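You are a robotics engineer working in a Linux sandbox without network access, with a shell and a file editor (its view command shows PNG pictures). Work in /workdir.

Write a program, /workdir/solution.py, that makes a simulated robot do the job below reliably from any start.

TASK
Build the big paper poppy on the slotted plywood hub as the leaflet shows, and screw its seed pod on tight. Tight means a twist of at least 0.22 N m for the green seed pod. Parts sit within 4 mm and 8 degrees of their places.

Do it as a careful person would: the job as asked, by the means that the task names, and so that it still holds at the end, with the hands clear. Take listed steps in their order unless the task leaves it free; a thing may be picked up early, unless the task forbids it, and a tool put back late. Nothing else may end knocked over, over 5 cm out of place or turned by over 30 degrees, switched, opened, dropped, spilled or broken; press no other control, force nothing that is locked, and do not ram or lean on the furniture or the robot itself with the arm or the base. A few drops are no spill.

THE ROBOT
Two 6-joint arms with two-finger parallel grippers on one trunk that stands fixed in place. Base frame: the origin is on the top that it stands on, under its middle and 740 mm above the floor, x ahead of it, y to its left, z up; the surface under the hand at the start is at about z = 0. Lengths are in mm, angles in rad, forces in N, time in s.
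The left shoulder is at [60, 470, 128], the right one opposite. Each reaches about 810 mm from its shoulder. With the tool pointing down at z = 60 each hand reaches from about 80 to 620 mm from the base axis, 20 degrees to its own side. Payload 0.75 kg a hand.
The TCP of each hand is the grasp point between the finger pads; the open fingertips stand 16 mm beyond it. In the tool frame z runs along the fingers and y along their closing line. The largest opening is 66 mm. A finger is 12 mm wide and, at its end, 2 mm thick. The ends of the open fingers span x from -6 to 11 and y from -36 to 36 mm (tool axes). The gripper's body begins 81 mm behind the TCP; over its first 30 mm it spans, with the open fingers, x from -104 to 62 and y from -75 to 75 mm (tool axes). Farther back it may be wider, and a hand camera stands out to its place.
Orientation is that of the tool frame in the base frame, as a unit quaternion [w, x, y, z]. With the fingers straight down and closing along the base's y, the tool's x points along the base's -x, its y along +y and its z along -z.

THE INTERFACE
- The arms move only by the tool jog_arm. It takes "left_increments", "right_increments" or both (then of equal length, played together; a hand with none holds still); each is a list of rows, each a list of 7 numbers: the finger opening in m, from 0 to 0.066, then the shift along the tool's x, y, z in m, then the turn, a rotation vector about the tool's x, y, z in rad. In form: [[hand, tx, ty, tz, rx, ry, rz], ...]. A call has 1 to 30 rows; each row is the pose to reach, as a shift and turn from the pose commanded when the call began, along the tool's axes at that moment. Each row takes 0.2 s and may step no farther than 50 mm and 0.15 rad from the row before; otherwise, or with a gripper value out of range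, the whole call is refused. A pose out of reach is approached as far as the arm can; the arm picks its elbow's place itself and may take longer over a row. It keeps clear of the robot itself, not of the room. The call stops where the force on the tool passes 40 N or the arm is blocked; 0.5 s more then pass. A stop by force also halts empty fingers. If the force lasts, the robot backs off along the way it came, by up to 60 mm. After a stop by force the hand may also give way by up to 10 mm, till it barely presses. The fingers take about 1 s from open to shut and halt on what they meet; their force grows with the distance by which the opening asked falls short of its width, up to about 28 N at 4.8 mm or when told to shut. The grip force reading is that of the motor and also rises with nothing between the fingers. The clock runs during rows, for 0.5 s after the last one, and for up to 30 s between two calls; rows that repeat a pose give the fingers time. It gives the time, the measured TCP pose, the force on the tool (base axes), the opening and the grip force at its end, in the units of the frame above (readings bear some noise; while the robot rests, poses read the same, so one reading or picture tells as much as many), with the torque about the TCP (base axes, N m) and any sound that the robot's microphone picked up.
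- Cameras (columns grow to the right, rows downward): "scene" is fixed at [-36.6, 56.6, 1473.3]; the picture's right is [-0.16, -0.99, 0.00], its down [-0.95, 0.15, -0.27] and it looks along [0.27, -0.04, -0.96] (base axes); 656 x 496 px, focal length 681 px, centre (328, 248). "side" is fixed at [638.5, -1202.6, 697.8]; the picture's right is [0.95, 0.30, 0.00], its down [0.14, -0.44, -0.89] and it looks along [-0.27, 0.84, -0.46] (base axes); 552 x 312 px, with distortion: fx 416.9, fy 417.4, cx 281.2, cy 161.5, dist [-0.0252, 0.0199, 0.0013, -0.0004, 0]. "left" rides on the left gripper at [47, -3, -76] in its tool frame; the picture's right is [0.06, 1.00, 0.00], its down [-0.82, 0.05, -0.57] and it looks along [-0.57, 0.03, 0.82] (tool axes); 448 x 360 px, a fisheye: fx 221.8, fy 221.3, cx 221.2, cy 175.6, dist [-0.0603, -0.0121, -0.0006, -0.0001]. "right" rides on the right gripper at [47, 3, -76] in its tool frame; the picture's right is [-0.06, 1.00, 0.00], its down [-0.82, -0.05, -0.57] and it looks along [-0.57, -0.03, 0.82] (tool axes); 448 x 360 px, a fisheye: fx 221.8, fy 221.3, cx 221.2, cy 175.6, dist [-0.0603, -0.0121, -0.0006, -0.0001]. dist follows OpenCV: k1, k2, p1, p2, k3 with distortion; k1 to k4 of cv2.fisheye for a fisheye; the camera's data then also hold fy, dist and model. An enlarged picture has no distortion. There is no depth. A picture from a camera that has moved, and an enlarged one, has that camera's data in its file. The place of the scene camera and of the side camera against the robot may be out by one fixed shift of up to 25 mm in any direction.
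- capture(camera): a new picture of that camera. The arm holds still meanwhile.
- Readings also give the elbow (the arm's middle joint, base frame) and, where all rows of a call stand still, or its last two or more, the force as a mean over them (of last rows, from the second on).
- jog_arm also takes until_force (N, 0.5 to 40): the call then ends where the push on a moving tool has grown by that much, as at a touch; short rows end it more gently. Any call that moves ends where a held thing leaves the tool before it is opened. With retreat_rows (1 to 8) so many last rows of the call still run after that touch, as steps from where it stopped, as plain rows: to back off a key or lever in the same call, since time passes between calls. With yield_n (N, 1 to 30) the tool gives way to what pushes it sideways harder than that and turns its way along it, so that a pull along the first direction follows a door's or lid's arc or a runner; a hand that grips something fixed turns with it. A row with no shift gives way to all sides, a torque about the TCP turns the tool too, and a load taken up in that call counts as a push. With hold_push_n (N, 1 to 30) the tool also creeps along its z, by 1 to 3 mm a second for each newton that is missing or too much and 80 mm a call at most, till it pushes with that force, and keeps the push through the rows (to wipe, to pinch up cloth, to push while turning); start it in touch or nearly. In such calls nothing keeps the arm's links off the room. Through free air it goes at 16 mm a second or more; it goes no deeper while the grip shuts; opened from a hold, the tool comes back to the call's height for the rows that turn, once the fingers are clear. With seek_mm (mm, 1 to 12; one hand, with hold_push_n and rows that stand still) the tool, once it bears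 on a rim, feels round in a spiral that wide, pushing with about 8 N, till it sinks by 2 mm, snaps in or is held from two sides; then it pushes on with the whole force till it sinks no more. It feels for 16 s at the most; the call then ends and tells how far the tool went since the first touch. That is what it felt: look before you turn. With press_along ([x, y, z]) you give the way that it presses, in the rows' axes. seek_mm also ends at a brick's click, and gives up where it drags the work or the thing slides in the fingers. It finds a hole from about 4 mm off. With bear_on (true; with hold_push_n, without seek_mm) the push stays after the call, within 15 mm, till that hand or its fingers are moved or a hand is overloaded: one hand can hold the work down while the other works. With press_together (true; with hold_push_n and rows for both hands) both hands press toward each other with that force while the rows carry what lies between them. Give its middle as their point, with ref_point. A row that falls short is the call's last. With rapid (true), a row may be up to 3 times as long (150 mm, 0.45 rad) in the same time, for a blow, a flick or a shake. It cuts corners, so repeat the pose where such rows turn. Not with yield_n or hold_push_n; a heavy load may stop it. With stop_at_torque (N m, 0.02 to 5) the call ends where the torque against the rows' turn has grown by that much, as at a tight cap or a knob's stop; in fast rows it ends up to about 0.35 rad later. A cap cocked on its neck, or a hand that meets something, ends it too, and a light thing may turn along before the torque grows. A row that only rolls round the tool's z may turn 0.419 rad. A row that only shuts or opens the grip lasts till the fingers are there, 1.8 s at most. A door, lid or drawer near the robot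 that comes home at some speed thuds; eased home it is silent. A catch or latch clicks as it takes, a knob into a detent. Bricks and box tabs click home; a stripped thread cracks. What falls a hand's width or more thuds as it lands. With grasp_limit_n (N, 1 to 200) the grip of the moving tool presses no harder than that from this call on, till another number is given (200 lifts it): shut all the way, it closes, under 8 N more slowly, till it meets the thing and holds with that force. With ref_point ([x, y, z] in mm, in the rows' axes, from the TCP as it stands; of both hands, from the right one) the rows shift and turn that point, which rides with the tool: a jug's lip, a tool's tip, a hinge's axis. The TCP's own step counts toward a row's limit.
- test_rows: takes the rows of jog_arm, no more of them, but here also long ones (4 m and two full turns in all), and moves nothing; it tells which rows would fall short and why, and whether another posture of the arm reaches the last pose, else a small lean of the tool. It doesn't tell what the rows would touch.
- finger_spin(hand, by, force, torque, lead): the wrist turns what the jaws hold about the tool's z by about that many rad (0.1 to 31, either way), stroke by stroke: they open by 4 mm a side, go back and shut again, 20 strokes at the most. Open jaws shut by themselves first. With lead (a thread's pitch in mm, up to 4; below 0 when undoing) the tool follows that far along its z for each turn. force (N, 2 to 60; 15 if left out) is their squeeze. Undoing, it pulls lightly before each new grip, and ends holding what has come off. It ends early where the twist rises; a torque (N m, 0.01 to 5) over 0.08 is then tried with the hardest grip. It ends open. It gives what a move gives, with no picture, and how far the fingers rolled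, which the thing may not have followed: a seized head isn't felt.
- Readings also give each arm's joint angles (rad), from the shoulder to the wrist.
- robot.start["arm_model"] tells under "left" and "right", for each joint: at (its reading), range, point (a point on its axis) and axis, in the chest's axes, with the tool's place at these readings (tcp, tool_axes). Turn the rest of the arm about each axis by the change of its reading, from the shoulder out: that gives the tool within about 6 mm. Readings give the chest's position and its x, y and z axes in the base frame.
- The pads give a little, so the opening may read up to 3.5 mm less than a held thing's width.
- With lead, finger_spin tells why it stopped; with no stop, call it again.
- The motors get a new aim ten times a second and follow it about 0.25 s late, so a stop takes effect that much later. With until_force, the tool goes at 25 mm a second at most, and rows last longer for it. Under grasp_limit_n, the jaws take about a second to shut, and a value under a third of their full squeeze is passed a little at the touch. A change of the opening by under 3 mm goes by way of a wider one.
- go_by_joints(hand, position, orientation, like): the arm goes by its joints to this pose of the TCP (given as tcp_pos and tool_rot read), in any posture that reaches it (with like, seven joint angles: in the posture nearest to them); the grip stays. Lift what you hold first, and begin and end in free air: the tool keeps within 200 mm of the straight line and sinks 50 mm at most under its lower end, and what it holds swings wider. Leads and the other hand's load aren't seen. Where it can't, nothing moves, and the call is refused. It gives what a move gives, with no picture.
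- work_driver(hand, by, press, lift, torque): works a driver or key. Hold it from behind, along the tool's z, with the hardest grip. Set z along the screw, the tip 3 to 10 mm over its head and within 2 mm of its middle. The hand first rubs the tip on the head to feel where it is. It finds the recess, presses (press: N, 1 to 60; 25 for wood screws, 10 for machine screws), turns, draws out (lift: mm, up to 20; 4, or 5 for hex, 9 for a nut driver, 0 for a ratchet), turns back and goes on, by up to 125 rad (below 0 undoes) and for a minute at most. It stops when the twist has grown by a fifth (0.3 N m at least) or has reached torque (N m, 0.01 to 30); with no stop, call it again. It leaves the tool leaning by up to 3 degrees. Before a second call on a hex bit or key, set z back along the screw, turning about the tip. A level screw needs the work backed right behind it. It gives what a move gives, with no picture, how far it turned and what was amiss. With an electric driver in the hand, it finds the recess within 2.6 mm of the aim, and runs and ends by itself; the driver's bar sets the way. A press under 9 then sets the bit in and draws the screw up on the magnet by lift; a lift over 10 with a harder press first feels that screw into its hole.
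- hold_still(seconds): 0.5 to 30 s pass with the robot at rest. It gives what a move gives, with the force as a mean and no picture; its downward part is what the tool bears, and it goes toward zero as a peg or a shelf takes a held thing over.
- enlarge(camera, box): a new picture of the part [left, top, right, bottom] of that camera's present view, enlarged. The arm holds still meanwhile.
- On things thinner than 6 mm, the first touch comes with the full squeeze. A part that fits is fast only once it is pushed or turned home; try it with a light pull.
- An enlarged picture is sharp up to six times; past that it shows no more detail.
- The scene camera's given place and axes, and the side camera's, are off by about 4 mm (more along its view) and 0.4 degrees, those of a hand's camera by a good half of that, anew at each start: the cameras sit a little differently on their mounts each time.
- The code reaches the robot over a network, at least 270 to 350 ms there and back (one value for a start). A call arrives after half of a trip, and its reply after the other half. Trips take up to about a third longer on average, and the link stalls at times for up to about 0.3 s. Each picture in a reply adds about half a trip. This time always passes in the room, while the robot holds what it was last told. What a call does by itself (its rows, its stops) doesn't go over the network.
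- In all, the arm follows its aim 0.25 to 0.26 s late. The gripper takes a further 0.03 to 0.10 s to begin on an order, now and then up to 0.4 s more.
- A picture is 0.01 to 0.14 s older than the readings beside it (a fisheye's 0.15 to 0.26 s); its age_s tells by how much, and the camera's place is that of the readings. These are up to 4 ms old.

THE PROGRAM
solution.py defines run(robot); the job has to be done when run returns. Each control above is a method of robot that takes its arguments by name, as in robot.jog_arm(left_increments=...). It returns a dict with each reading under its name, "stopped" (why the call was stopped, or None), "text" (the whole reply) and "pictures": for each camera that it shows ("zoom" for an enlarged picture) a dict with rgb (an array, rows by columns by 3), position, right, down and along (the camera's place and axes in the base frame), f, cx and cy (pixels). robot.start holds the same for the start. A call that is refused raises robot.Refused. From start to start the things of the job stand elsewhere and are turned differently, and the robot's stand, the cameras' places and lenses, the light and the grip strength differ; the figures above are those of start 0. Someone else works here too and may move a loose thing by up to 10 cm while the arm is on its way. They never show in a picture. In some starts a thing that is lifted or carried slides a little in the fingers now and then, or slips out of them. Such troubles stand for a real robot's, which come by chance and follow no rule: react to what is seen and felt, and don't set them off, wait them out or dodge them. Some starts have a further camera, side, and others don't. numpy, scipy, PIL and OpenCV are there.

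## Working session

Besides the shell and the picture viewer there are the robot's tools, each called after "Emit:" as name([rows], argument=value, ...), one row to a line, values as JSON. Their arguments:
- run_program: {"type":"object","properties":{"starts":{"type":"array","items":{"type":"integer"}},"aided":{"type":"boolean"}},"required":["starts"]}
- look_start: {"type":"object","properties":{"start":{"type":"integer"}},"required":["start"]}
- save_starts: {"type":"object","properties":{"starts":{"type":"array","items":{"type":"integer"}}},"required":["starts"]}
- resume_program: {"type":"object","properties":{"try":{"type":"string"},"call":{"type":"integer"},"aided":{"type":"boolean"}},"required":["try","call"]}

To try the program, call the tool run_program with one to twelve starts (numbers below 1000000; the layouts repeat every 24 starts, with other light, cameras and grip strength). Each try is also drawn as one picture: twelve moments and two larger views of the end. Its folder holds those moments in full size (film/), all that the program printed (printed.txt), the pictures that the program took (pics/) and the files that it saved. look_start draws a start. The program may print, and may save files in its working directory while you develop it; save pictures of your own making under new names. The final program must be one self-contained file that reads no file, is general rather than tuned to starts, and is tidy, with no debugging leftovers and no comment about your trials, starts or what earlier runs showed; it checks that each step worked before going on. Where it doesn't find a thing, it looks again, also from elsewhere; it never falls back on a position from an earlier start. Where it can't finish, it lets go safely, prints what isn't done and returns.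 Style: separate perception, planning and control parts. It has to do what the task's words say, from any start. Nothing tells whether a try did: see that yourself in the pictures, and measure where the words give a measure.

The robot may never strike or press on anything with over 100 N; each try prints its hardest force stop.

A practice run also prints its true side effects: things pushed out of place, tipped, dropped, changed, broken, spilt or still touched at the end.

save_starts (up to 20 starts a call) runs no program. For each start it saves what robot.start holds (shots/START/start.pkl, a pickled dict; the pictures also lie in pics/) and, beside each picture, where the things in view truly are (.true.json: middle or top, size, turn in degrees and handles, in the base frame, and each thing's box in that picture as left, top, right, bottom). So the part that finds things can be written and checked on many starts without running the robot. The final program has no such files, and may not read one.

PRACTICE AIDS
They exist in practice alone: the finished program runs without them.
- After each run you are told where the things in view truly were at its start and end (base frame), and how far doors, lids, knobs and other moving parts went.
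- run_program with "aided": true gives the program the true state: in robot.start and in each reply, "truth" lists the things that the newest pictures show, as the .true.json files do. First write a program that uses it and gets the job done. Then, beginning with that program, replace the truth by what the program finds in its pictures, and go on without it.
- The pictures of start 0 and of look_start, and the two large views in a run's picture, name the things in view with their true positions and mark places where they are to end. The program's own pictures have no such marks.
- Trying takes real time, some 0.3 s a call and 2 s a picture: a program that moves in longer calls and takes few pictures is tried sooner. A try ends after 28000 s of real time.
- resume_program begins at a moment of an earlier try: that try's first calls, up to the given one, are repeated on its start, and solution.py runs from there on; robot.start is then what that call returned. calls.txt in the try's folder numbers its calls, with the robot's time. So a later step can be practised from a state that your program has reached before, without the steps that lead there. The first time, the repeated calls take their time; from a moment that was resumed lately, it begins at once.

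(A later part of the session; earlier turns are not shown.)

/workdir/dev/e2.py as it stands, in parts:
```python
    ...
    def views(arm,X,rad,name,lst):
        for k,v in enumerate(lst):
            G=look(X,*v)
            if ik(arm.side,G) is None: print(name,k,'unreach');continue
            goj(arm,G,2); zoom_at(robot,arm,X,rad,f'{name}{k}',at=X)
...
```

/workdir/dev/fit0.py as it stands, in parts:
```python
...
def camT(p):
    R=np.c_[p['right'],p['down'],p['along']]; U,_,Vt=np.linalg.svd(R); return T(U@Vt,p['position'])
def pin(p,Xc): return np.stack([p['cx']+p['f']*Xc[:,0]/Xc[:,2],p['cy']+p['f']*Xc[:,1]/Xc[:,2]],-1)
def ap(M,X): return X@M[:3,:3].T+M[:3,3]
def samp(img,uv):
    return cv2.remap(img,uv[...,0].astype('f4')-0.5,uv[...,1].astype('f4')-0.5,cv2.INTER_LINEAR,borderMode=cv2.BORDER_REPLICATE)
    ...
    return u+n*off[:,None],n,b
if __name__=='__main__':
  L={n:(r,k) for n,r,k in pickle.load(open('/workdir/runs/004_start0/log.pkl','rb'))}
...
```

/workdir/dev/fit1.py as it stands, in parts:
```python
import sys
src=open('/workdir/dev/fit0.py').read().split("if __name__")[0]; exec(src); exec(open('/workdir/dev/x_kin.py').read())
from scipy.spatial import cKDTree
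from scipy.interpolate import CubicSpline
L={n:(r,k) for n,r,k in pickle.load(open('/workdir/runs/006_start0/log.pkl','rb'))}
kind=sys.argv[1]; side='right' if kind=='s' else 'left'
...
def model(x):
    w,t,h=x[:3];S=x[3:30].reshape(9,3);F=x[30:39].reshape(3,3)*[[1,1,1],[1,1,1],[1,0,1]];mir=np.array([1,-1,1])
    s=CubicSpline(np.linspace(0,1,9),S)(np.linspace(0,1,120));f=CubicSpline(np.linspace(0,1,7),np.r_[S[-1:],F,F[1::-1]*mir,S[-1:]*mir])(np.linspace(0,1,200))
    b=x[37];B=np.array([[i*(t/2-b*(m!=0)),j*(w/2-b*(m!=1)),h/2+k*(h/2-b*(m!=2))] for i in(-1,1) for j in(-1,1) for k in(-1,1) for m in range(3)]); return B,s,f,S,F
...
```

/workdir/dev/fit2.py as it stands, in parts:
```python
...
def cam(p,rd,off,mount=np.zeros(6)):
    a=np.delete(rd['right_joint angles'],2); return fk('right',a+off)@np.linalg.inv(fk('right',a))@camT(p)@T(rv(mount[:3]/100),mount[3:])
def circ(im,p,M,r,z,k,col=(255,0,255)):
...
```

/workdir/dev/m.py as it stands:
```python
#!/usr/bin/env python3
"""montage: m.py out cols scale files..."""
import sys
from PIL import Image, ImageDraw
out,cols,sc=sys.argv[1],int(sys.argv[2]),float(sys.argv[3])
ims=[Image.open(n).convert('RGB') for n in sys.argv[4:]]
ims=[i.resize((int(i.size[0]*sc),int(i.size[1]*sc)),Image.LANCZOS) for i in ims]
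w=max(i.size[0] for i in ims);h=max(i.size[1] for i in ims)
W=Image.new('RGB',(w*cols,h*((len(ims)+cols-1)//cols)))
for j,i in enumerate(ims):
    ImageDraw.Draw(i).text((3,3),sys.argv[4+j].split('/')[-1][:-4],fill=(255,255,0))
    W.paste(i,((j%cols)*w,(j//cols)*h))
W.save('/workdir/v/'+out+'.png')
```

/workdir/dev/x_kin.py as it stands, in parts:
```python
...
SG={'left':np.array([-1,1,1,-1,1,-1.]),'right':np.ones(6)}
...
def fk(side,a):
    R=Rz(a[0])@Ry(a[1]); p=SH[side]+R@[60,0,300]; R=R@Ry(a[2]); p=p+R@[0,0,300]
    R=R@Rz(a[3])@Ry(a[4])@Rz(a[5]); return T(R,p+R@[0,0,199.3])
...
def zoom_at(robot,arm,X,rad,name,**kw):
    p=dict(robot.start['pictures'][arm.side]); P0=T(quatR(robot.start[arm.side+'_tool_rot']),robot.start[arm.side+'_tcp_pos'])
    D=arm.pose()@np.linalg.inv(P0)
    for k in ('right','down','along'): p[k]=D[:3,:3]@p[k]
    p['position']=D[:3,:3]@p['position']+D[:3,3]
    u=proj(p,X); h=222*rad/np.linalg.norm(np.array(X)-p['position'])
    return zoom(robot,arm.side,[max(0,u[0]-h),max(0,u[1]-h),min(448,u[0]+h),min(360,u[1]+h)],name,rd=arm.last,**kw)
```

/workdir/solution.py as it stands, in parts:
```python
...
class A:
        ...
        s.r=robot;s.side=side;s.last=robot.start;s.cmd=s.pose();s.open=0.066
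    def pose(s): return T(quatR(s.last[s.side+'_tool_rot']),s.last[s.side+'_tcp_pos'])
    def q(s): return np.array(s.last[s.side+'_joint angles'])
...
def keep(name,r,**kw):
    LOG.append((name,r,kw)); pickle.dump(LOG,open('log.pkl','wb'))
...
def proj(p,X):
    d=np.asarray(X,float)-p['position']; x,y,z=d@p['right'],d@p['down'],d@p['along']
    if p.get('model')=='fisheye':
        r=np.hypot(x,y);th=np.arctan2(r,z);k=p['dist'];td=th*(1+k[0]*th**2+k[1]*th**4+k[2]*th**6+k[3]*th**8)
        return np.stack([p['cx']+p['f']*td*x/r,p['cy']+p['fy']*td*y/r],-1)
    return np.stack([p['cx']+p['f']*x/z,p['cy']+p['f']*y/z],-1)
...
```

```bash
cd /workdir
cd dev && cat > fit3.py <<'EOF'
src=open('/workdir/dev/fit0.py').read().split("if __name__")[0]; exec(src); exec(open('/workdir/dev/x_kin.py').read())
L={n:(r,k) for n,r,k in pickle.load(open('/workdir/runs/006_start0/log.pkl','rb'))}
off={'right':np.radians([-0.6,-0.1,-0.01,1.38,0.34,-4.18]),'left':np.radians([-1.24,0.13,-0.14,3.8,0.6,-0.91])}
for n,ax in (('g0',0),('g1',1)):
    p=L[n][0]['pictures']['zoom'];a=np.delete(L[n][1]['rd']['left_joint angles'],2)*SG['left'];C=fk('left',a+off['left'])@np.linalg.inv(fk('left',a))@camT(p)
    G=fk('right',np.delete(L[n][1]['other']['right_joint angles'],2)+off['right']);M=np.linalg.inv(C)@G
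    k=3.;u,v=np.meshgrid(np.arange(-150,110,1/k),np.arange(-240,40,1/k));X=np.zeros(u.shape+(3,));X[...,ax]=u;X[...,2]=v
    im=samp(p['rgb'],pin(p,ap(M,X.reshape(-1,3))).reshape(u.shape+(2,)));im=(255*(im/255.)**.5).astype('u1')
    for g in range(-140,110,20): cv2.line(im,(int((g+150)*k),0),(int((g+150)*k),2000),(0,0,255) if g else (255,0,0),1);cv2.putText(im,str(g),(int((g+150)*k),830),0,.45,(255,0,0))
    for g in range(-240,40,20): cv2.line(im,(0,int((g+240)*k)),(2000,int((g+240)*k)),(0,0,255) if g else (255,0,0),1);cv2.putText(im,str(g),(0,int((g+240)*k)),0,.45,(255,0,0))
    Image.fromarray(im).save(f'/tmp/{n}.png');print(np.linalg.inv(M)[:3,3])
EOF
python3 fit3.py; ./m.py a 2 1 /tmp/g0.png /tmp/g1.png
```

```text
[-15.96 353.95 -99.56]
[-352.71   -8.29  -98.82]
```

View /workdir/v/a.png

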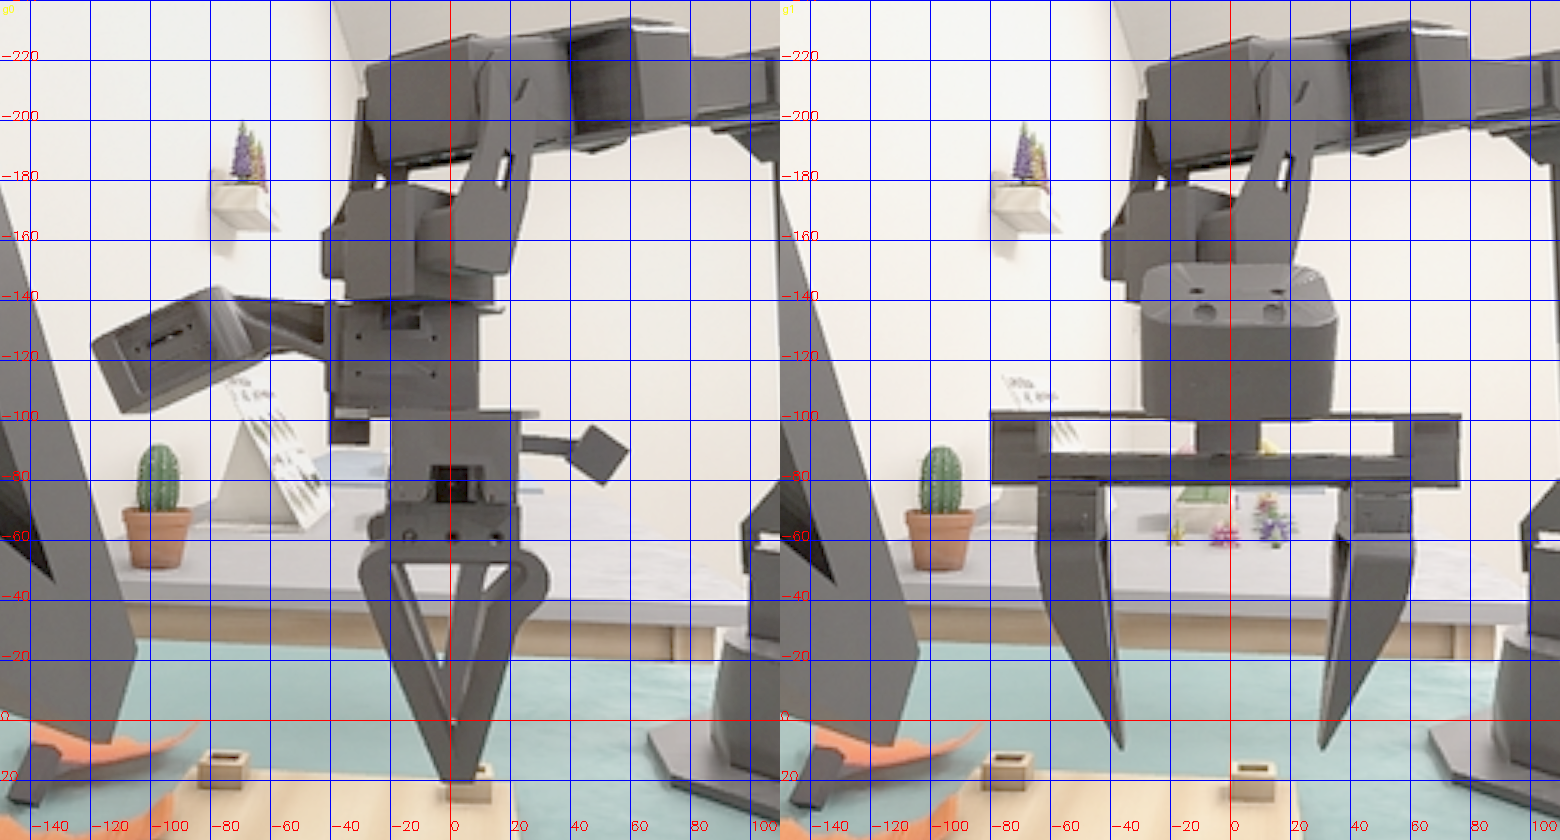

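```bash
cd /workdir
mkdir -p dev/src && cd dev/src && cat > 10_base.py <<'EOF'
"""Build the paper poppy: four large petals, four small petals, the stamen ring, the seed pod.

The file has five parts: geometry, perception, planning, control and the job itself.
Lengths are in mm and angles in rad; a pose is a 4 x 4 matrix in the robot's base frame.
"""
from collections import namedtuple
from dataclasses import dataclass

import cv2
import numpy as np
from scipy.interpolate import CubicSpline
from scipy.optimize import least_squares
from scipy.spatial import cKDTree
from scipy.spatial.transform import Rotation

# ======================================================================================
# Geometry: poses, the parts' shapes and the arms' kinematics
# ======================================================================================

DEG = np.pi / 180
UP = np.array([0.0, 0.0, 1.0])
SIDES = ("left", "right")


def rot_x(angle):
    c, s = np.cos(angle), np.sin(angle)
    return np.array([[1, 0, 0], [0, c, -s], [0, s, c]])


def rot_y(angle):
    c, s = np.cos(angle), np.sin(angle)
    return np.array([[c, 0, s], [0, 1, 0], [-s, 0, c]])


def rot_z(angle):
    c, s = np.cos(angle), np.sin(angle)
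    return np.array([[c, -s, 0], [s, c, 0], [0, 0, 1]])


def turn_matrix(vector):
    return cv2.Rodrigues(np.asarray(vector, float))[0]


def turn_vector(matrix):
    return Rotation.from_matrix(matrix[:3, :3]).as_rotvec()


def frame(rotation=None, position=(0, 0, 0)):
    pose = np.eye(4)
    if rotation is not None:
        pose[:3, :3] = rotation
    pose[:3, 3] = position
    return pose


def shift(x=0.0, y=0.0, z=0.0):
    return frame(None, (x, y, z))


def inverse(pose):
    return frame(pose[:3, :3].T, -pose[:3, :3].T @ pose[:3, 3])


def carry(pose, points):
    """Points given in a pose's own axes, expressed in the axes that the pose is given in."""
    return np.asarray(points, float) @ pose[:3, :3].T + pose[:3, 3]


def nudge(step):
    """The pose for six small numbers: a rotation vector, then a shift."""
    return frame(turn_matrix(step[:3]), step[3:])


def difference(pose, other):
    """The nudge, in the axes of pose, that leads from pose to other."""
    between = inverse(pose) @ other
    return np.r_[turn_vector(between), between[:3, 3]]


def distance(pose, other):
    return float(np.linalg.norm(pose[:3, 3] - other[:3, 3]))


def heading(pose):
    return float(np.arctan2(pose[1, 0], pose[0, 0]))


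def tilt(pose):
    return float(np.arccos(np.clip(pose[2, 2], -1, 1)))


def wrap(angle, period=2 * np.pi):
    return (angle + period / 2) % period - period / 2


def unit(vectors):
    return vectors / np.maximum(np.linalg.norm(vectors, axis=-1, keepdims=True), 1e-9)


def circle(radius, height, count=24):
    angles = np.arange(count) * 2 * np.pi / count
    return np.c_[radius * np.cos(angles), radius * np.sin(angles), np.full(count, float(height))]


def block(low, high, pitch=1e9):
    """A grid of points that fills a box, its corners included."""
    axes = [np.linspace(a, b, int((b - a) / pitch) + 2) if b > a else [a] for a, b in zip(low, high)]
    return np.stack(np.meshgrid(*axes, indexing="ij"), -1).reshape(-1, 3).astype(float)


DOWN = rot_y(np.pi)  # the tool's axes with the fingers straight down

# The hub's frame lies in the middle of its underside, with x toward an outer slot.
HUB_RADIUS, HUB_TOP = 68.0, 20.0
BOSS_RADIUS, BOSS_TOP = 12.0, 38.0
STUD_RADIUS, STUD_TOP = 4.0, 60.0
SLOT_HALF, SLOT_FLOOR = np.array([6.3, 8.3]), 4.0
SLOTS = [frame(rot_z(k * np.pi / 4)) @ shift(x=28.0 if k % 2 else 52.0, z=SLOT_FLOOR) for k in range(8)]
SLOTS_FOR = {"large": (0, 2, 4, 6), "small": (1, 3, 5, 7)}

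# A petal's frame lies in the middle of its peg's foot, with x toward the blade.
PEG_HALF, PEG_HEIGHT, PEG_BEVEL = np.array([6.0, 8.0]), 33.0, 0.7
PEG_CORNERS = block((*-PEG_HALF, 0), (*PEG_HALF, PEG_HEIGHT))

# The ring's and the pod's frames lie in the middle of their undersides.
RING_RADIUS, RING_PLATE = 29.0, 3.0
RING_CORE, RING_TOP, RING_HOLE = 17.3, 12.0, 4.6
POD_RADIUS, POD_TOP = 17.0, 30.0
POD_PROFILE = ((15.0, 0.0), (15.0, 12.0), (16.4, 16.0), (17.0, 21.0), (16.4, 26.0), (14.5, 29.5))

BOARD_SIZES, BOARD_TOP, SOCKET_TOP = ((222.0, 196.0), (188.0, 178.0)), 12.0, 27.0


class Blade:
    """A petal's paper blade, given by its side edge (root to corner) and half of its far rim."""

    def __init__(self, side, rim, rest_pitch):
        side, rim, mirror = np.array(side), np.array(rim), np.array([1, -1, 1])
        self.side = CubicSpline(np.linspace(0, 1, len(side)), side)
        across = np.r_[side[-1:], rim, rim[-2::-1] * mirror, side[-1:] * mirror]
        self.rim = CubicSpline(np.linspace(0, 1, len(across)), across)
        self.root, self.tip, self.rest_pitch = side[0] * (1, 0, 1), rim[-1], rest_pitch
        self.border = self.contour(0.0)
        self.coloured = self.contour(0.27)

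    def contour(self, start):
        """The closed edge of the blade from a share of its length outward."""
        side = self.side(np.linspace(start, 1, 12))
        return np.r_[side, self.rim(np.linspace(0, 1, 12))[1:-1], side[::-1] * (1, -1, 1)]

    def spine(self, along):
        return self.root + np.multiply.outer(along, self.tip - self.root)

    def surface(self):
        rows = []
        for along in np.linspace(0.04, 1, 14):
            edge, middle = self.side(along), self.spine(along)
            across = np.linspace(-1, 1, int(edge[1] / 4) + 2)
            rows.append(middle + np.c_[across ** 2, across, across ** 2] * (edge - middle))
        return np.concatenate(rows)

    def lying(self, x, y, yaw):
        """The pose of a petal that lies on the table."""
        return frame(rot_z(yaw) @ rot_y(self.rest_pitch), (x, y, PEG_HALF[0] * np.sin(self.rest_pitch)))


BLADES = {
    "large": Blade([(6.0, 8.1, 19.0), (16.3, 16.9, 23.9), (25.2, 28.1, 27.7), (33.5, 39.5, 31.1),
                    (41.5, 50.6, 34.8), (49.7, 60.8, 38.7), (58.9, 68.9, 43.2), (68.7, 71.0, 48.7),
                    (77.8, 70.9, 55.6)],
                   [(95.1, 51.1, 50.7), (107.1, 27.5, 45.7), (110.7, 0.0, 45.1)], 22 * DEG),
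    "small": Blade([(6.0, 8.3, 19.3), (13.8, 13.7, 27.7), (21.5, 21.8, 35.1), (28.6, 30.2, 41.9),
                    (35.1, 38.6, 49.3), (42.0, 45.9, 57.0), (48.9, 50.8, 65.9), (56.2, 51.7, 76.2),
                    (63.8, 52.0, 86.6)],
                   [(78.2, 36.8, 82.1), (86.2, 18.9, 78.6), (88.6, 0.0, 77.0)], 41 * DEG),
}

FINGER_TIP, PAD_X, WIDE_OPEN = 16.0, 2.5, 66.0
HAND_BOXES = np.array([((-24, -76, -100), (24, 76, -70)),      # the rail
                       ((20, -12, -96), (63, 12, -72)),        # the fisheye camera
                       ((-45, -30, -230), (30, 30, -100)),     # the wrist
                       ((-114, -28, -142), (-45, 28, -94))],   # the camera behind the hand
                      float)


def finger_hull(opening, sign):
    """The corners of one finger, in the tool's axes."""
    sections = ((FINGER_TIP, -2.5, 7.5, 0.0, 2.0), (-42.0, -29.0, 33.0, 5.0, 27.0), (-72.0, -24.0, 24.0, 5.0, 28.0))
    return np.array([(x, sign * (opening / 2 + y), z) for z, x0, x1, y0, y1 in sections
                     for x in (x0, x1) for y in (y0, y1)])


class Kinematics:
    """One arm: waist, shoulder, elbow and a three-axis wrist. Angles are signed as on the right arm."""

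    def __init__(self, model, chest):
        points = np.array(model["point"])
        self.shoulder = points[1] + chest
        self.upper = np.linalg.norm(points[3] - points[1])
        self.fore = np.linalg.norm(points[5] - points[3])
        self.hand = np.linalg.norm(np.array(model["tcp"]) - points[5])
        self.crank = np.arccos((points[3, 2] - points[1, 2]) / self.upper) - model["at"][1]
        self.low, self.high = np.delete(np.array(model["range"]), 2, 0).T

    def joints_at(self, angles):
        """The places of the shoulder, the elbow and the wrist."""
        outward = np.array([np.cos(angles[0]), np.sin(angles[0]), 0])
        first, second = angles[1] + self.crank, angles[1] + angles[2]
        elbow = self.shoulder + self.upper * (np.sin(first) * outward + np.cos(first) * UP)
        return self.shoulder, elbow, elbow + self.fore * (np.sin(second) * outward + np.cos(second) * UP)

    def forward(self, angles):
        axes = (rot_z(angles[0]) @ rot_y(angles[1] + angles[2]) @ rot_z(angles[3])
                @ rot_y(angles[4]) @ rot_z(angles[5]))
        return frame(axes, self.joints_at(angles)[2] + self.hand * axes[:, 2])

    def backward(self, pose):
        """The elbow-up angles for a pose; the arm is stretched out toward one that is too far."""
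        wrist = pose[:3, 3] - self.hand * pose[:3, 2] - self.shoulder
        waist, out = np.arctan2(wrist[1], wrist[0]), np.hypot(wrist[0], wrist[1])
        cosine = (wrist @ wrist - self.upper ** 2 - self.fore ** 2) / (2 * self.upper * self.fore)
        bend = np.arccos(np.clip(cosine, -1, 1))
        first = np.arctan2(out, wrist[2]) - np.arctan2(self.fore * np.sin(bend), self.upper + self.fore * cosine)
        rest = (rot_z(waist) @ rot_y(first + bend)).T @ pose[:3, :3]
        return np.array([waist, first - self.crank, bend + self.crank, np.arctan2(rest[1, 2], rest[0, 2]),
                         np.arccos(np.clip(rest[2, 2], -1, 1)), np.arctan2(rest[2, 1], -rest[2, 0])])

    def slack(self, angles):
        """How far the angles are from a joint's limit, a stretched elbow or a stretched wrist."""
        return min((angles - self.low).min(), (self.high - angles).min(),
                   angles[2] - self.crank - 0.15, angles[4] - 0.4)

EOF
cat > 20_vision.py <<'EOF'

# ======================================================================================
# Perception: pictures, outlines of the parts, finding them, and the rig's calibration
# ======================================================================================

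def camera_pose(picture):
    left, _, right = np.linalg.svd(np.c_[picture["right"], picture["down"], picture["along"]])
    return frame(left @ right, picture["position"])


class View:
    """A picture together with the best estimate of its camera's pose."""

    def __init__(self, picture, pose, angles=None):
        self.rgb = cv2.GaussianBlur(np.asarray(picture["rgb"], np.float32), (0, 0), 0.6)
        self.size = np.array(self.rgb.shape[1::-1])
        self.focal = np.array([picture["f"], picture.get("fy", picture["f"])], float)
        self.centre = np.array([picture["cx"], picture["cy"]], float) - 0.5
        self.fisheye = np.array(picture["dist"], float) if picture.get("model") == "fisheye" else None
        self.pose, self.angles = pose, angles
        self.covered = np.zeros(self.rgb.shape[:2], np.uint8)

    def project(self, points):
        local = (np.asarray(points, float) - self.pose[:3, 3]) @ self.pose[:3, :3]
        if self.fisheye is None:
            return self.centre + self.focal * local[..., :2] / np.maximum(local[..., 2:], 1.0)
        radius = np.maximum(np.linalg.norm(local[..., :2], axis=-1, keepdims=True), 1e-9)
        angle = np.minimum(np.arctan2(radius, local[..., 2:]), 1.6)
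        bent = angle * (1 + sum(k * angle ** (2 * n + 2) for n, k in enumerate(self.fisheye)))
        return self.centre + self.focal * local[..., :2] * bent / radius

    def scale(self, point):
        """Pixels per mm at a point."""
        return self.focal[0] / np.linalg.norm(point - self.pose[:3, 3])

    def colours(self, pixels, image=None):
        pixels = np.asarray(pixels, np.float32)
        return cv2.remap(self.rgb if image is None else image, pixels[..., 0], pixels[..., 1],
                         cv2.INTER_LINEAR, borderMode=cv2.BORDER_REPLICATE)

    def shows(self, pixels, covered=None):
        inside = ((pixels >= 2) & (pixels <= self.size - 3)).all(-1)
        at = np.clip(np.rint(pixels), 0, self.size - 1).astype(int)
        return inside & ((self.covered if covered is None else covered)[at[..., 1], at[..., 0]] == 0)

    def paint(self, mask, points, convex=True, grow=0):
        """Fill the projected outline of some points into a mask."""
        pixels = np.clip(np.rint(self.project(points)), -8000, 8000).astype(np.int32)
        polygon = cv2.convexHull(pixels) if convex else pixels
        cv2.fillPoly(mask, [polygon], 1)
        if grow >= 1:
            cv2.polylines(mask, [polygon], True, 1, int(2 * grow) + 1)
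        return mask

    def cover(self, points, convex=True, margin=1.0):
        """Note that something stands in the way here."""
        self.paint(self.covered, points, convex, margin * self.scale(np.mean(points, 0)))


# An outline is a set of marks on a part's edges. Each has a place, the edge's direction, a direction
# into the part, the feature that is higher inside than outside, and how exactly the shape is known.
Marks = namedtuple("Marks", "points along inward feature spread")
Fit = namedtuple("Fit", "pose share count spread")
DARK, RED, WOOD, LIGHT, GREEN = range(5)


def features(rgb):
    red, green, blue = rgb[..., 0], rgb[..., 1], rgb[..., 2]
    return np.stack([-np.maximum(red, green), red - green, red - blue, (red + green + blue) / 3,
                     1.5 * (green - np.maximum(red, blue))], -1)


def marks(points, along, inward, feature, spread, keep=slice(None)):
    count = len(points)
    whole = (points, np.broadcast_to(along, (count, 3)), np.broadcast_to(inward, (count, 3)),
             np.broadcast_to(feature, count), np.broadcast_to(spread, count))
    return Marks(*(column[keep] for column in whole))


def joined(parts):
    return Marks(*(np.concatenate(column) for column in zip(*parts)))


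def circle_marks(radius, height, feature, spread, count=48, hole=False, keep=None):
    points = circle(radius, height, count)
    outward = circle(1.0, 0.0, count)
    return marks(points, np.cross(UP, outward), outward if hole else -outward, feature, spread,
                 slice(None) if keep is None else keep(points, outward))


def inside_polygon(points, polygon):
    a, b = polygon[:, None], np.roll(polygon, 1, 0)[:, None]
    spans = (a[..., 1] > points[:, 1]) != (b[..., 1] > points[:, 1])
    crossing = a[..., 0] + (points[:, 1] - a[..., 1]) * (b[..., 0] - a[..., 0]) / (b[..., 1] - a[..., 1] + 1e-12)
    return (spans & (points[:, 0] < crossing)).sum(0) % 2 == 1


def seen_from(eye, points):
    """Points as an eye sees them that looks at the frame's origin."""
    ahead = unit(-eye)
    right = unit(np.cross(ahead, (0.13, 0.99, 0.05) if abs(ahead[1]) < 0.8 else (0.99, 0.13, 0.05)))
    rays = points - eye
    return np.c_[rays @ right, rays @ np.cross(ahead, right)] / np.maximum(rays @ ahead, 1.0)[:, None]


def peg_marks(eye):
    """The silhouette of the peg, a box with rounded edges."""
    middle, half = np.array([0, 0, PEG_HEIGHT / 2]), np.r_[PEG_HALF, PEG_HEIGHT / 2] - PEG_BEVEL
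    axes, parts = np.eye(3), []
    for run, one, two in ((0, 1, 2), (1, 0, 2), (2, 0, 1)):
        for first, second in ((1, 1), (1, -1), (-1, 1), (-1, -1)):
            foot = middle + first * half[one] * axes[one] + second * half[two] * axes[two]
            if (first * (eye - foot)[one] > 0) != (second * (eye - foot)[two] > 0):
                outward = unit(np.cross(axes[run], eye - foot))
                outward *= np.sign(outward @ (first * axes[one] + second * axes[two]))
                steps = np.linspace(-0.88, 0.88, int(half[run] * 1.2)) * half[run]
                parts.append(marks(foot + PEG_BEVEL * outward + np.outer(steps, axes[run]),
                                   axes[run], -outward, DARK, 0.08))
    return joined(parts)


def petal_outline(kind):
    blade = BLADES[kind]
    along = np.r_[np.linspace(0.05, 0.19, 6), np.linspace(0.32, 0.97, 18)]
    edge, run = blade.side(along), unit(blade.side(along, 1))
    inward = unit((blade.spine(along) - edge) * (1.6, 1, 1.6))
    sides = [marks(edge * flip, run * flip, inward * flip, np.where(along < 0.25, DARK, RED), 0.45)
             for flip in ((1, 1, 1), (1, -1, 1))]
    across = np.linspace(0.03, 0.97, 24)
    rim = marks(blade.rim(across), unit(blade.rim(across, 1)), unit(blade.root - blade.rim(across)), RED, 2.0)
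    paper = joined(sides + [rim])

    def outline(eye):
        peg = peg_marks(eye)
        corners = cv2.convexHull(seen_from(eye, PEG_CORNERS * (1.2, 1.15, 1)).astype(np.float32))[:, 0]
        clear_peg = ~inside_polygon(seen_from(eye, peg.points - peg.inward), seen_from(eye, blade.border))
        clear_paper = ~inside_polygon(seen_from(eye, paper.points), corners)
        return joined([marks(*peg, clear_peg), marks(*paper, clear_paper)])
    return outline


def slot_marks(slot):
    steps, parts = np.linspace(-0.8, 0.8, 7), []
    for run, across in ((0, 1), (1, 0)):
        for sign in (1, -1):
            points = np.full((len(steps), 3), HUB_TOP - SLOT_FLOOR)
            points[:, run], points[:, across] = steps * SLOT_HALF[run], sign * SLOT_HALF[across]
            parts.append(marks(carry(slot, points), slot[:3, run], -sign * slot[:3, across], DARK, 0.06))
    return joined(parts)


def hub_outline(empty):
    """The edges of the empty slots and the silhouette of the disc."""
    slots = [slot_marks(SLOTS[k]) for k in empty]

    def outline(eye):
        def faces_eye(points, outward):
            return ((eye - points) * outward).sum(1) > 0
        return joined(slots + [circle_marks(HUB_RADIUS, HUB_TOP, WOOD, 0.25, 90, keep=lambda *a: ~faces_eye(*a)),
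                               circle_marks(HUB_RADIUS, 0.2, WOOD, 0.4, 90, keep=faces_eye)])
    return outline


def ring_outline(eye):
    def near_side(points, outward):
        return (unit((eye - points) * (1, 1, 0)) * outward).sum(1) * np.linalg.norm(eye[:2]) > 0.2 * eye[2]
    return joined([circle_marks(RING_HOLE, RING_TOP, LIGHT, 0.1, 32, hole=True),
                   circle_marks(RING_CORE, RING_TOP, LIGHT, 0.15, 64),
                   circle_marks(RING_RADIUS, 0.0, DARK, 0.2, 90, keep=near_side)])


def pod_outline(eye):
    rings = joined([circle_marks(radius, height, GREEN, 0.25, 72) for radius, height in POD_PROFILE])
    hull = cv2.convexHull(seen_from(eye, rings.points).astype(np.float32) * 1000, returnPoints=False)[:, 0]
    return marks(*rings, hull)


OUTLINES = {"large": petal_outline("large"), "small": petal_outline("small"), "ring": ring_outline, "pod": pod_outline}


def edges_near(view, pose, outline, reach):
    """Look along each mark's normal, up to reach mm either way, for the edge that belongs to it.

    Gives, for the marks in view, the edge's offset and the mark's spread in pixels, whether an edge
    was found at all, and how the offset changes with a nudge of the pose.
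    """
    every = outline(carry(inverse(pose), view.pose[:3, 3]))
    mark = marks(*every, view.shows(view.project(carry(pose, every.points))))
    if len(mark.points) < 8:
        return None
    places = carry(pose, mark.points)
    pixels = view.project(places)
    slopes = np.stack([view.project(places + 0.1 * pose[:3, axis]) - pixels for axis in range(3)], -1) * 10
    along = unit(np.einsum("nij,nj->ni", slopes, mark.along))
    normal = along[:, ::-1] * (1, -1)
    normal *= np.where(np.einsum("ni,nij,nj->n", normal, slopes, mark.inward) > 0, -1, 1)[:, None]
    pull = np.einsum("ni,nij->nj", normal, slopes)
    scale = np.linalg.norm(pull, axis=1)
    spread = np.hypot(0.3, mark.spread * scale)
    step = np.maximum(np.maximum(reach * scale, 2.2 * spread), 3.0) / 12
    width = np.maximum(step, 0.8)
    offsets = np.arange(-12, 13) * step[:, None]
    drop = 0
    for aside in (-1.0, 0.0, 1.0):
        line = (pixels + aside * width[:, None] * along)[:, None] + offsets[..., None] * normal[:, None]
        gap = (width[:, None] * normal)[:, None]
        change = features(view.colours(line - gap)) - features(view.colours(line + gap))
        drop = drop + np.take_along_axis(change, mark.feature[:, None, None], 2)[..., 0] / 3
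    best = (drop * np.exp(-0.5 * (np.arange(-12, 13) / 11) ** 2))[:, 1:-1].argmax(1) + 1
    rows = np.arange(len(best))
    before, peak, after = drop[rows, best - 1], drop[rows, best], drop[rows, best + 1]
    fine = np.clip(0.5 * (after - before) / np.maximum(2 * peak - before - after, 1e-3), -1, 1)
    found = peak > np.where(mark.feature == LIGHT, 3.0, 7.0)
    return (best - 12 + fine) * step, spread, found, np.c_[np.cross(mark.points, pull), pull], scale


def align(view, outline, pose, doubt, reaches, anchor=None):
    """Pull an outline onto a picture's edges.

    doubt gives how far the true pose may lie from anchor: three turns and three shifts in the part's
    own axes, or the matrix that weighs them.
    """
    anchor = pose if anchor is None else anchor
    prior = np.diag(1 / np.square(doubt)) if np.ndim(doubt) == 1 else doubt
    for reach in reaches:
        edges = edges_near(view, pose, outline, reach)
        if edges is None:
            return Fit(pose, 0.0, 0, np.full(6, np.inf))
        offset, spread, found, rates, scale = edges
        loose = np.hypot(spread, max(reach - reaches[-1], 0) * scale / 3)
        drift, step = difference(anchor, pose), np.zeros(6)
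        for softness in (3.0, 2.0, 1.5, 1.5):
            weight = found / (1 + ((offset - rates @ step) / (softness * loose)) ** 2) ** 2 / loose ** 2
            firmness = rates.T @ (rates * weight[:, None]) + prior
            step = np.linalg.solve(firmness, rates.T @ (weight * offset) - prior @ drift)
        pose = pose @ nudge(step)
    agrees = found & (np.abs(offset - rates @ step) < 2.2 * spread)
    return Fit(pose, float(agrees.mean()), int(agrees.sum()), np.sqrt(np.diag(np.linalg.inv(firmness))))


class Chart:
    """A view redrawn as a map of a level plane; rows run along y and columns along x."""

    def __init__(self, view, low, high, height, pitch):
        self.low, self.pitch = np.array(low, float), pitch
        x, y = np.meshgrid(np.arange(low[0], high[0], pitch), np.arange(low[1], high[1], pitch))
        self.points = np.dstack([x, y, np.full_like(x, height, dtype=float)])
        pixels = view.project(self.points)
        self.rgb, self.seen = view.colours(pixels), view.shows(pixels)

    def cell(self, points):
        return (np.asarray(points)[..., :2] - self.low) / self.pitch

    def place(self, cells):
        return self.low + np.asarray(cells) * self.pitch


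def stencil(radius, pitch, shapes):
    """A square template with (polygon in mm, value) pairs painted on it in turn."""
    half = int(radius / pitch)
    image = np.zeros((2 * half + 1, 2 * half + 1), np.float32)
    for polygon, value in shapes:
        cv2.fillPoly(image, [np.rint((polygon[:, :2] / pitch + half) * 8).astype(np.int32)], value, shift=3)
    return image


def response(image, template):
    return cv2.filter2D(image.astype(np.float32), -1, template, borderType=cv2.BORDER_CONSTANT)


def rectangle(half_x, half_y):
    return np.array([(half_x, half_y, 0), (-half_x, half_y, 0), (-half_x, -half_y, 0), (half_x, -half_y, 0)])


Colours = namedtuple("Colours", "table wood large small dark green yellow white")


def classify(rgb):
    """Masks of the materials, by hue, saturation and brightness."""
    hue, saturation, value = cv2.split(cv2.cvtColor(np.ascontiguousarray(rgb, np.float32) / 255, cv2.COLOR_RGB2HSV))
    hue = (hue + 60) % 360 - 60
    table = (hue > 125) & (hue < 215) & (saturation > 0.1)
    level = np.median(value[table]) if table.sum() > 200 else 0.65
    paper = (hue > -25) & (hue < 27) & (saturation > 0.45) & (value > 0.55 * level)
    return Colours(table=table & (value > 0.3 * level),
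                   wood=(hue >= 27) & (hue < 66) & (saturation > 0.17) & (value > 0.7 * level),
                   large=paper & (hue < 7.5), small=paper & (hue >= 7.5),
                   dark=(value < 0.68 * level) & (saturation < 0.3) & ~table,
                   green=(hue >= 66) & (hue < 115) & (saturation > 0.25) & (value > 0.5 * level),
                   yellow=(hue > 38) & (hue < 66) & (saturation > 0.4) & (value > 0.5 * level),
                   white=(saturation < 0.2) & (value > 1.1 * level) & ~table)


def search_hub(view, low, high, empty=range(8)):
    """The most likely pose of the hub within a rectangle of the table, by its pattern of slots."""
    pitch = 1.5
    chart = Chart(view, np.array(low) - 80, np.array(high) + 80, HUB_TOP, pitch)
    colours = classify(chart.rgb)
    red = chart.rgb[..., 0]
    around = cv2.morphologyEx(red, cv2.MORPH_CLOSE, np.ones((17, 17), np.uint8))
    holes = (red < 0.8 * around) & ~colours.table & chart.seen
    disc = stencil(80, pitch, [(circle(78, 0, 48), -1.0), (circle(HUB_RADIUS, 0, 48), 0.6), (circle(40, 0), 0.3)])
    roundness = response(np.where(chart.seen, colours.wood * 1.0 - colours.table, 0), disc / np.abs(disc).sum())
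    best = (-np.inf, None)
    for yaw in np.arange(0, 360 if 0 < len(empty) < 8 else 90, 5) * DEG:
        slots = [frame(rot_z(yaw)) @ SLOTS[k] for k in empty]
        pattern = stencil(70, pitch, [(carry(slot, rectangle(*(SLOT_HALF + 3))), -1.0) for slot in slots]
                          + [(carry(slot, rectangle(*(SLOT_HALF - 0.5))), 1.0) for slot in slots])
        score = roundness + response(holes, pattern / max((pattern > 0).sum(), 1))
        _, top, _, cell = cv2.minMaxLoc(score)
        if top > best[0]:
            best = (top, frame(rot_z(yaw), (*chart.place(cell), 0)))
    return best[1]


class Rig:
    """What the readings leave out: each joint's zero error and each camera's error on its mount."""

    JOINT_DOUBT = np.array([1.5, 1.0, 1.0, 3.0, 2.0, 4.0]) * DEG
    MOUNT_DOUBT = np.array([0.25 * DEG] * 3 + [1.5] * 3)
    SIGHT_DOUBT = np.array([0.15 * DEG] * 3 + [0.4] * 3)

    def __init__(self, start):
        chest = np.array(start["chest position"], float)
        self.arms = {side: Kinematics(start["arm_model"][side], chest) for side in SIDES}
        self.mounts = {side: inverse(read_pose(start, side)) @ camera_pose(start["pictures"][side]) for side in SIDES}
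        self.joint_errors = {side: np.zeros(6) for side in SIDES}
        self.mount_errors = {side: np.zeros(6) for side in SIDES}
        self.scene_shift = np.zeros(3)
        self.sightings = []

    def tool(self, side, angles):
        """Where the tool truly is when the joints read these angles."""
        return self.arms[side].forward(angles + self.joint_errors[side])

    def angles_for(self, side, pose):
        """What the joints read when the tool is truly at this pose."""
        return self.arms[side].backward(pose) - self.joint_errors[side]

    def mount(self, side):
        return self.mounts[side] @ nudge(self.mount_errors[side])

    def view(self, camera, picture):
        if camera not in SIDES:
            return View(picture, shift(*self.scene_shift) @ camera_pose(picture))
        angles = self.arms[camera].backward(camera_pose(picture) @ inverse(self.mounts[camera]))
        return View(picture, self.tool(camera, angles) @ self.mount(camera), angles)

    def add_sighting(self, side, view, fit):
        self.sightings.append((side, view.angles, inverse(view.pose) @ fit.pose, np.hypot(2 * fit.spread, self.SIGHT_DOUBT)))

    def calibrate(self, hub):
        """Fit the errors so that all sightings show one hub that lies flat on the table; gives its pose."""
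        def adopt(values):
            for side, block_of_values in zip(SIDES, values[:24].reshape(2, 12)):
                self.joint_errors[side] = block_of_values[:6] * self.JOINT_DOUBT
                self.mount_errors[side] = block_of_values[6:] * self.MOUNT_DOUBT
            return frame(rot_z(heading(hub) + values[26] * DEG), (*(hub[:2, 3] + values[24:26]), 0))

        def misfit(values):
            pose = adopt(values)
            return np.concatenate([values[:24], values[24:] / 50] + [
                difference(pose, self.tool(side, angles) @ self.mount(side) @ seen) / doubt
                for side, angles, seen, doubt in self.sightings])
        return adopt(least_squares(misfit, np.zeros(27), loss="soft_l1", f_scale=2.5, max_nfev=30).x)


def read_pose(reply, side):
    w, x, y, z = reply[side + "_tool_rot"]
    return frame(Rotation.from_quat([x, y, z, w]).as_matrix(), reply[side + "_tcp_pos"])

EOF
cat > 40_control.py <<'EOF'

# ======================================================================================
# Control: the arms and the cameras
# ======================================================================================

class Setback(Exception):
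    """A step didn't work out; the job looks again and goes on from there."""


class Arm:
    """Moves one tool along true poses, against the friction and sag of its soft joints.

    A joint stands still while its lag (reading less command) is within band of centre. To move it,
    the command has to lead by band; the arm learns both from each move.
    """

    BAND = np.array([4.0, 13.0, 6.0, 2.5, 3.0, 4.0]) / 1000
    STILL = np.array([0.4, 0.8, 0.6, 1.0, 1.0, 3.0]) / 1000
    ROW_SHIFT, ROW_TURN = 46.0, 0.14

    def __init__(self, robot, rig, side):
        self.robot, self.rig, self.side, self.kin = robot, rig, side, rig.arms[side]
        self.band, self.centre, self.sense = self.BAND.copy(), np.zeros(6), np.zeros(6)
        self.opening = WIDE_OPEN
        self.note(robot.start)
        self.command = self.angles.copy()

    def note(self, reply):
        self.reply = reply
        self.angles = self.kin.backward(read_pose(reply, self.side))
        self.force = np.array(reply[self.side + "_ft_force"], float)
        self.gap = float(reply[self.side + "_opening"])

    @property
    def pose(self):
        return self.rig.tool(self.side, self.angles)

    def rows(self, commands):
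        back = inverse(self.kin.forward(self.command))
        steps = [back @ self.kin.forward(command) for command in commands]
        return np.array([np.r_[self.opening / 1000, step[:3, 3] / 1000, turn_vector(step)] for step in steps])

    def subdivide(self, commands):
        """Put in further commands wherever two lie more than a row apart."""
        result, last = [], self.command
        for command in commands:
            count = 1
            while not self.fits_rows([last + (command - last) * k / count for k in range(count + 1)]):
                count += 1 + count // 8
            result += [last + (command - last) * k / count for k in range(1, count + 1)]
            last = command
        return result

    def fits_rows(self, commands):
        poses = [self.kin.forward(command) for command in commands]
        return all(distance(a, b) < self.ROW_SHIFT and np.trace(a[:3, :3].T @ b[:3, :3]) > 1 + 2 * np.cos(self.ROW_TURN)
                   for a, b in zip(poses, poses[1:]))

    def send(self, commands, **options):
        """Play joint commands as rows, in as few calls as may be; gives the reason of a stop, if any."""
        commands = self.subdivide(commands)
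        while commands:
            rows = self.rows(commands[:30])
            fine = np.linalg.norm(np.diff(rows[:, 4:], axis=0), axis=1) < 0.149
            count = len(rows) if fine.all() else int(fine.argmin()) + 1
            self.note(self.robot.jog_arm(**{self.side + "_increments": rows[:count].tolist()}, **options))
            self.command, commands = commands[count - 1], commands[count:]
            if self.reply["stopped"]:
                self.command = self.angles - self.centre
                return self.reply["stopped"]
        return None

    def follow(self, targets, dwell=0, learn=True, **options):
        """Lead the joints through the given readings."""
        before, earlier_sense = self.angles, self.sense
        place, commands = before.copy(), []
        for target in targets:
            moves = np.abs(target - place) > self.STILL
            sense = np.sign(target - place) * moves
            place = np.where(moves, target, place)
            commands.append(place - self.centre + sense * self.band)
        stopped = self.send(commands + commands[-1:] * dwell, **options)
        if stopped or not learn:
            self.sense = np.zeros(6)
            return stopped
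        lag = self.angles - self.command
        short = (targets[-1] - self.angles) * sense
        reverses = (sense * earlier_sense < 0) & (np.abs(targets[-1] - before) < 0.06)
        self.band = np.clip(self.band + 0.4 * short * reverses, 0.4 * self.BAND, 2.2 * self.BAND)
        self.centre = np.where(sense != 0, lag + sense * self.band, np.clip(self.centre, lag - self.band, lag + self.band))
        self.sense = np.where(sense != 0, sense, earlier_sense)
        return None

    def line(self, start, goal, step):
        """Readings along the straight line between two true poses."""
        way = difference(start, goal)
        count = int(max(np.linalg.norm(way[3:]) / step, np.linalg.norm(way[:3]) / 0.12)) + 1
        return [self.rig.angles_for(self.side, start @ nudge(way * k / count)) for k in range(1, count + 1)]

    def glide(self, goal, step=25.0, **options):
        return self.follow(self.line(self.pose, goal, step), **options)

    def settle(self, goal, within, tries=4, lever=0.0):
        """Correct until the point that lies lever mm beyond the TCP is within (sideways, vertical) of its aim."""
        for _ in range(tries):
            miss = carry(goal, (0, 0, lever)) - carry(self.pose, (0, 0, lever))
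            if np.linalg.norm(miss[:2]) < within[0] and abs(miss[2]) < within[1]:
                break
            self.glide(goal)

    def grip(self, opening, rows=1, **options):
        self.opening = float(np.clip(opening, 0, WIDE_OPEN))
        return self.send([self.angles - self.centre] * rows, **options)

    def resync(self):
        """Tell the robot the command outright, so that both agree on it."""
        pose = self.kin.forward(self.command)
        x, y, z, w = Rotation.from_matrix(pose[:3, :3]).as_quat().tolist()
        self.note(self.robot.go_by_joints(hand=self.side, position=pose[:3, 3].tolist(), orientation=[w, x, y, z],
                                          like=list(self.reply[self.side + "_joint angles"])))


class Eyes:
    """Takes pictures and turns them into views."""

    def __init__(self, robot, rig):
        self.robot, self.rig = robot, rig

    def whole(self, camera):
        return self.rig.view(camera, self.robot.capture(camera=camera)["pictures"][camera])

    def close_up(self, camera, point, radius, tool=None):
        """An enlarged view of the ball of that radius round a point."""
        lens = self.rig.view(camera, self.robot.start["pictures"][camera])
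        if tool is not None:
            lens.pose = tool @ self.rig.mount(camera)
        middle, half = lens.project(point), min(radius * lens.scale(point), lens.size.min() / 2 - 1)
        middle = np.clip(middle, half, lens.size - half)
        reply = self.robot.enlarge(camera=camera, box=np.r_[middle - half, middle + half].round(1).tolist())
        return self.rig.view(camera, reply["pictures"]["zoom"])

    def from_hand(self, arm, point, radius):
        view = self.close_up(arm.side, point, radius, arm.pose)
        tool = self.rig.tool(arm.side, view.angles)
        for sign in (1, -1):
            view.cover(carry(tool, finger_hull(arm.gap, sign)[:8]), margin=1.5)
        return view

EOF
cd .. && cat > dbg.py <<'EOF'

# ---------------------------------------------------------------- dev-only hooks
import pickle, time, os
from PIL import Image
np.set_printoptions(precision=2, suppress=True, linewidth=200)
_N = [0]
def draw(view, name, items=()):
    k = 2 if view.size[0] < 500 else 1
    im = np.clip(view.rgb, 0, 255).astype('u1').copy()
    edge = cv2.morphologyEx(view.covered, cv2.MORPH_GRADIENT, np.ones((2, 2))) > 0
    im[edge] = (0, 120, 255)
    im = cv2.resize(im, None, fx=k, fy=k, interpolation=cv2.INTER_CUBIC)
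    for outline, pose, col in items:
        m = outline(carry(inverse(pose), view.pose[:3, 3])); u = view.project(carry(pose, m.points))
        for p in ((u[view.shows(u)] + .5) * k - .5): cv2.circle(im, (int(p[0] * 8), int(p[1] * 8)), 10, col, -1, cv2.LINE_AA, 3)
    Image.fromarray(im).save(f'{name}.jpg', quality=88)
def P(pose):
    return '[%.1f %.1f %.1f | yaw %.1f tilt %.1f]' % (*pose[:3, 3], heading(pose) / DEG, tilt(pose) / DEG)
def D(d): return '(%.1f %.1f %.1f deg, %.2f %.2f %.2f mm)' % (*(d[:3] / DEG), *d[3:])
def truth_things(reply):
    t = reply.get('truth'); return (t['things'] if isinstance(t, dict) else t) if t else []
def truth_pose(t):
    n = t['name']; c = np.array(t['centre']); yaw = t['yaw'] * DEG
    if 'petal' in n and 'board' not in n:
        off = (52.5, 0, 28.5) if 'large' in n else (42.5, 0, 44.5)
        return frame(rot_z(yaw) @ rot_y(t['tilt'] * DEG), c) @ shift(*(-np.array(off)))
    return frame(rot_z(yaw), c - (0, 0, t['size'][2] / 2))
EOF
cat > e4.py <<'EOF'
def aim(target,yaw,lean,dist):
    R=rot_z(yaw)@rot_y(lean)@DOWN; return frame(R,np.array(target)-R@[0,0,dist])
def go(arm,G): 
    a=arm.rig.angles_for(arm.side,G); assert arm.kin.slack(a)>0,(a,arm.kin.slack(a)); return arm.follow([a])
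def run(robot):
    rig=Rig(robot.start);arms={s:Arm(robot,rig,s) for s in SIDES};eyes=Eyes(robot,rig)
    th=truth_things(robot.start);hub=truth_pose(th[0]);hub0=hub.copy()
    for s in SIDES:
        a=arms[s];t=a.reply['clock'];a.resync();print('resync',a.reply['clock']-t,a.reply['stopped'],(a.angles-a.command)*1000)
    park={'left':frame(DOWN,[250,560,230]),'right':frame(DOWN,[250,-560,230])}
    go(arms['right'],park['right'])
    for s in SIDES:
        a=arms[s];d=hub[:2,3]-a.kin.shoulder[:2];psi=np.arctan2(d[1],d[0]);far=np.linalg.norm(d)
        for k,(spin,lean,dist) in enumerate(((0,-.55,120),(1.3,-.3,150),(-1.3,-.15,110),(0,-.1,170))):
            R=rot_z(psi)@rot_y(lean-max(0,far-540)/330)@rot_z(spin)@DOWN;G=frame(R,hub[:3,3]+(0,0,20)-R@[0,0,dist])
            go(a,G);v=eyes.from_hand(a,hub[:3,3]+(0,0,20),95)
            g=search_hub(v,hub[:2,3]-30,hub[:2,3]+30);g=g@frame(rot_z(round((heading(hub)-heading(g))/(np.pi/2))*np.pi/2))
            f=align(v,hub_outline(range(8)),g,[.1,.1,.1,10,10,15],(4,3,2,1,.5,.5));print(s,k,P(f.pose),round(f.share,2),f.count,D(f.spread),a.reply['clock'])
            draw(v,f'cal_{s}{k}',[(hub_outline(range(8)),f.pose,(255,0,255))]);rig.add_sighting(s,v,f)
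        if s=='left': go(a,park[s])
    t=time.time();hub=rig.calibrate(hub);print('hub',P(hub),'truth',P(hub0),time.time()-t)
    for s in SIDES: print(s,rig.joint_errors[s]/DEG,D(rig.mount_errors[s]))
    for s,an,seen,doubt in rig.sightings: print('  res',D(difference(hub,rig.tool(s,an)@rig.mount(s)@seen)))
    pickle.dump((rig,hub),open('rig.pkl','wb')) if False else None
    a=arms['right'];rng=np.random.default_rng(1);G0=frame(rot_z(.5)@DOWN,[270,-40,130]);go(a,G0)
    for t in range(8):
        G=G0@shift(*rng.uniform(-1,1,3)*(15 if t%2==0 else 3));out=[]
        for k in range(4):
            a.glide(G);out.append(carry(a.pose,(0,0,37))-carry(G,(0,0,37)))
        G0=G;print(*out,a.band*1000)
    print(a.reply['clock'])
EOF
cat > build.sh <<'EOF'
#!/bin/bash
# build.sh [extra files...]  -> ../solution.py
cd /workdir/dev; cat src/*.py "$@" > ../solution.py; python3 -m py_compile ../solution.py && wc -l ../solution.py; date
EOF
chmod +x build.sh; ./build.sh dbg.py e4.py
```

```text
809 ../solution.py
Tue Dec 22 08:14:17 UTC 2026
```

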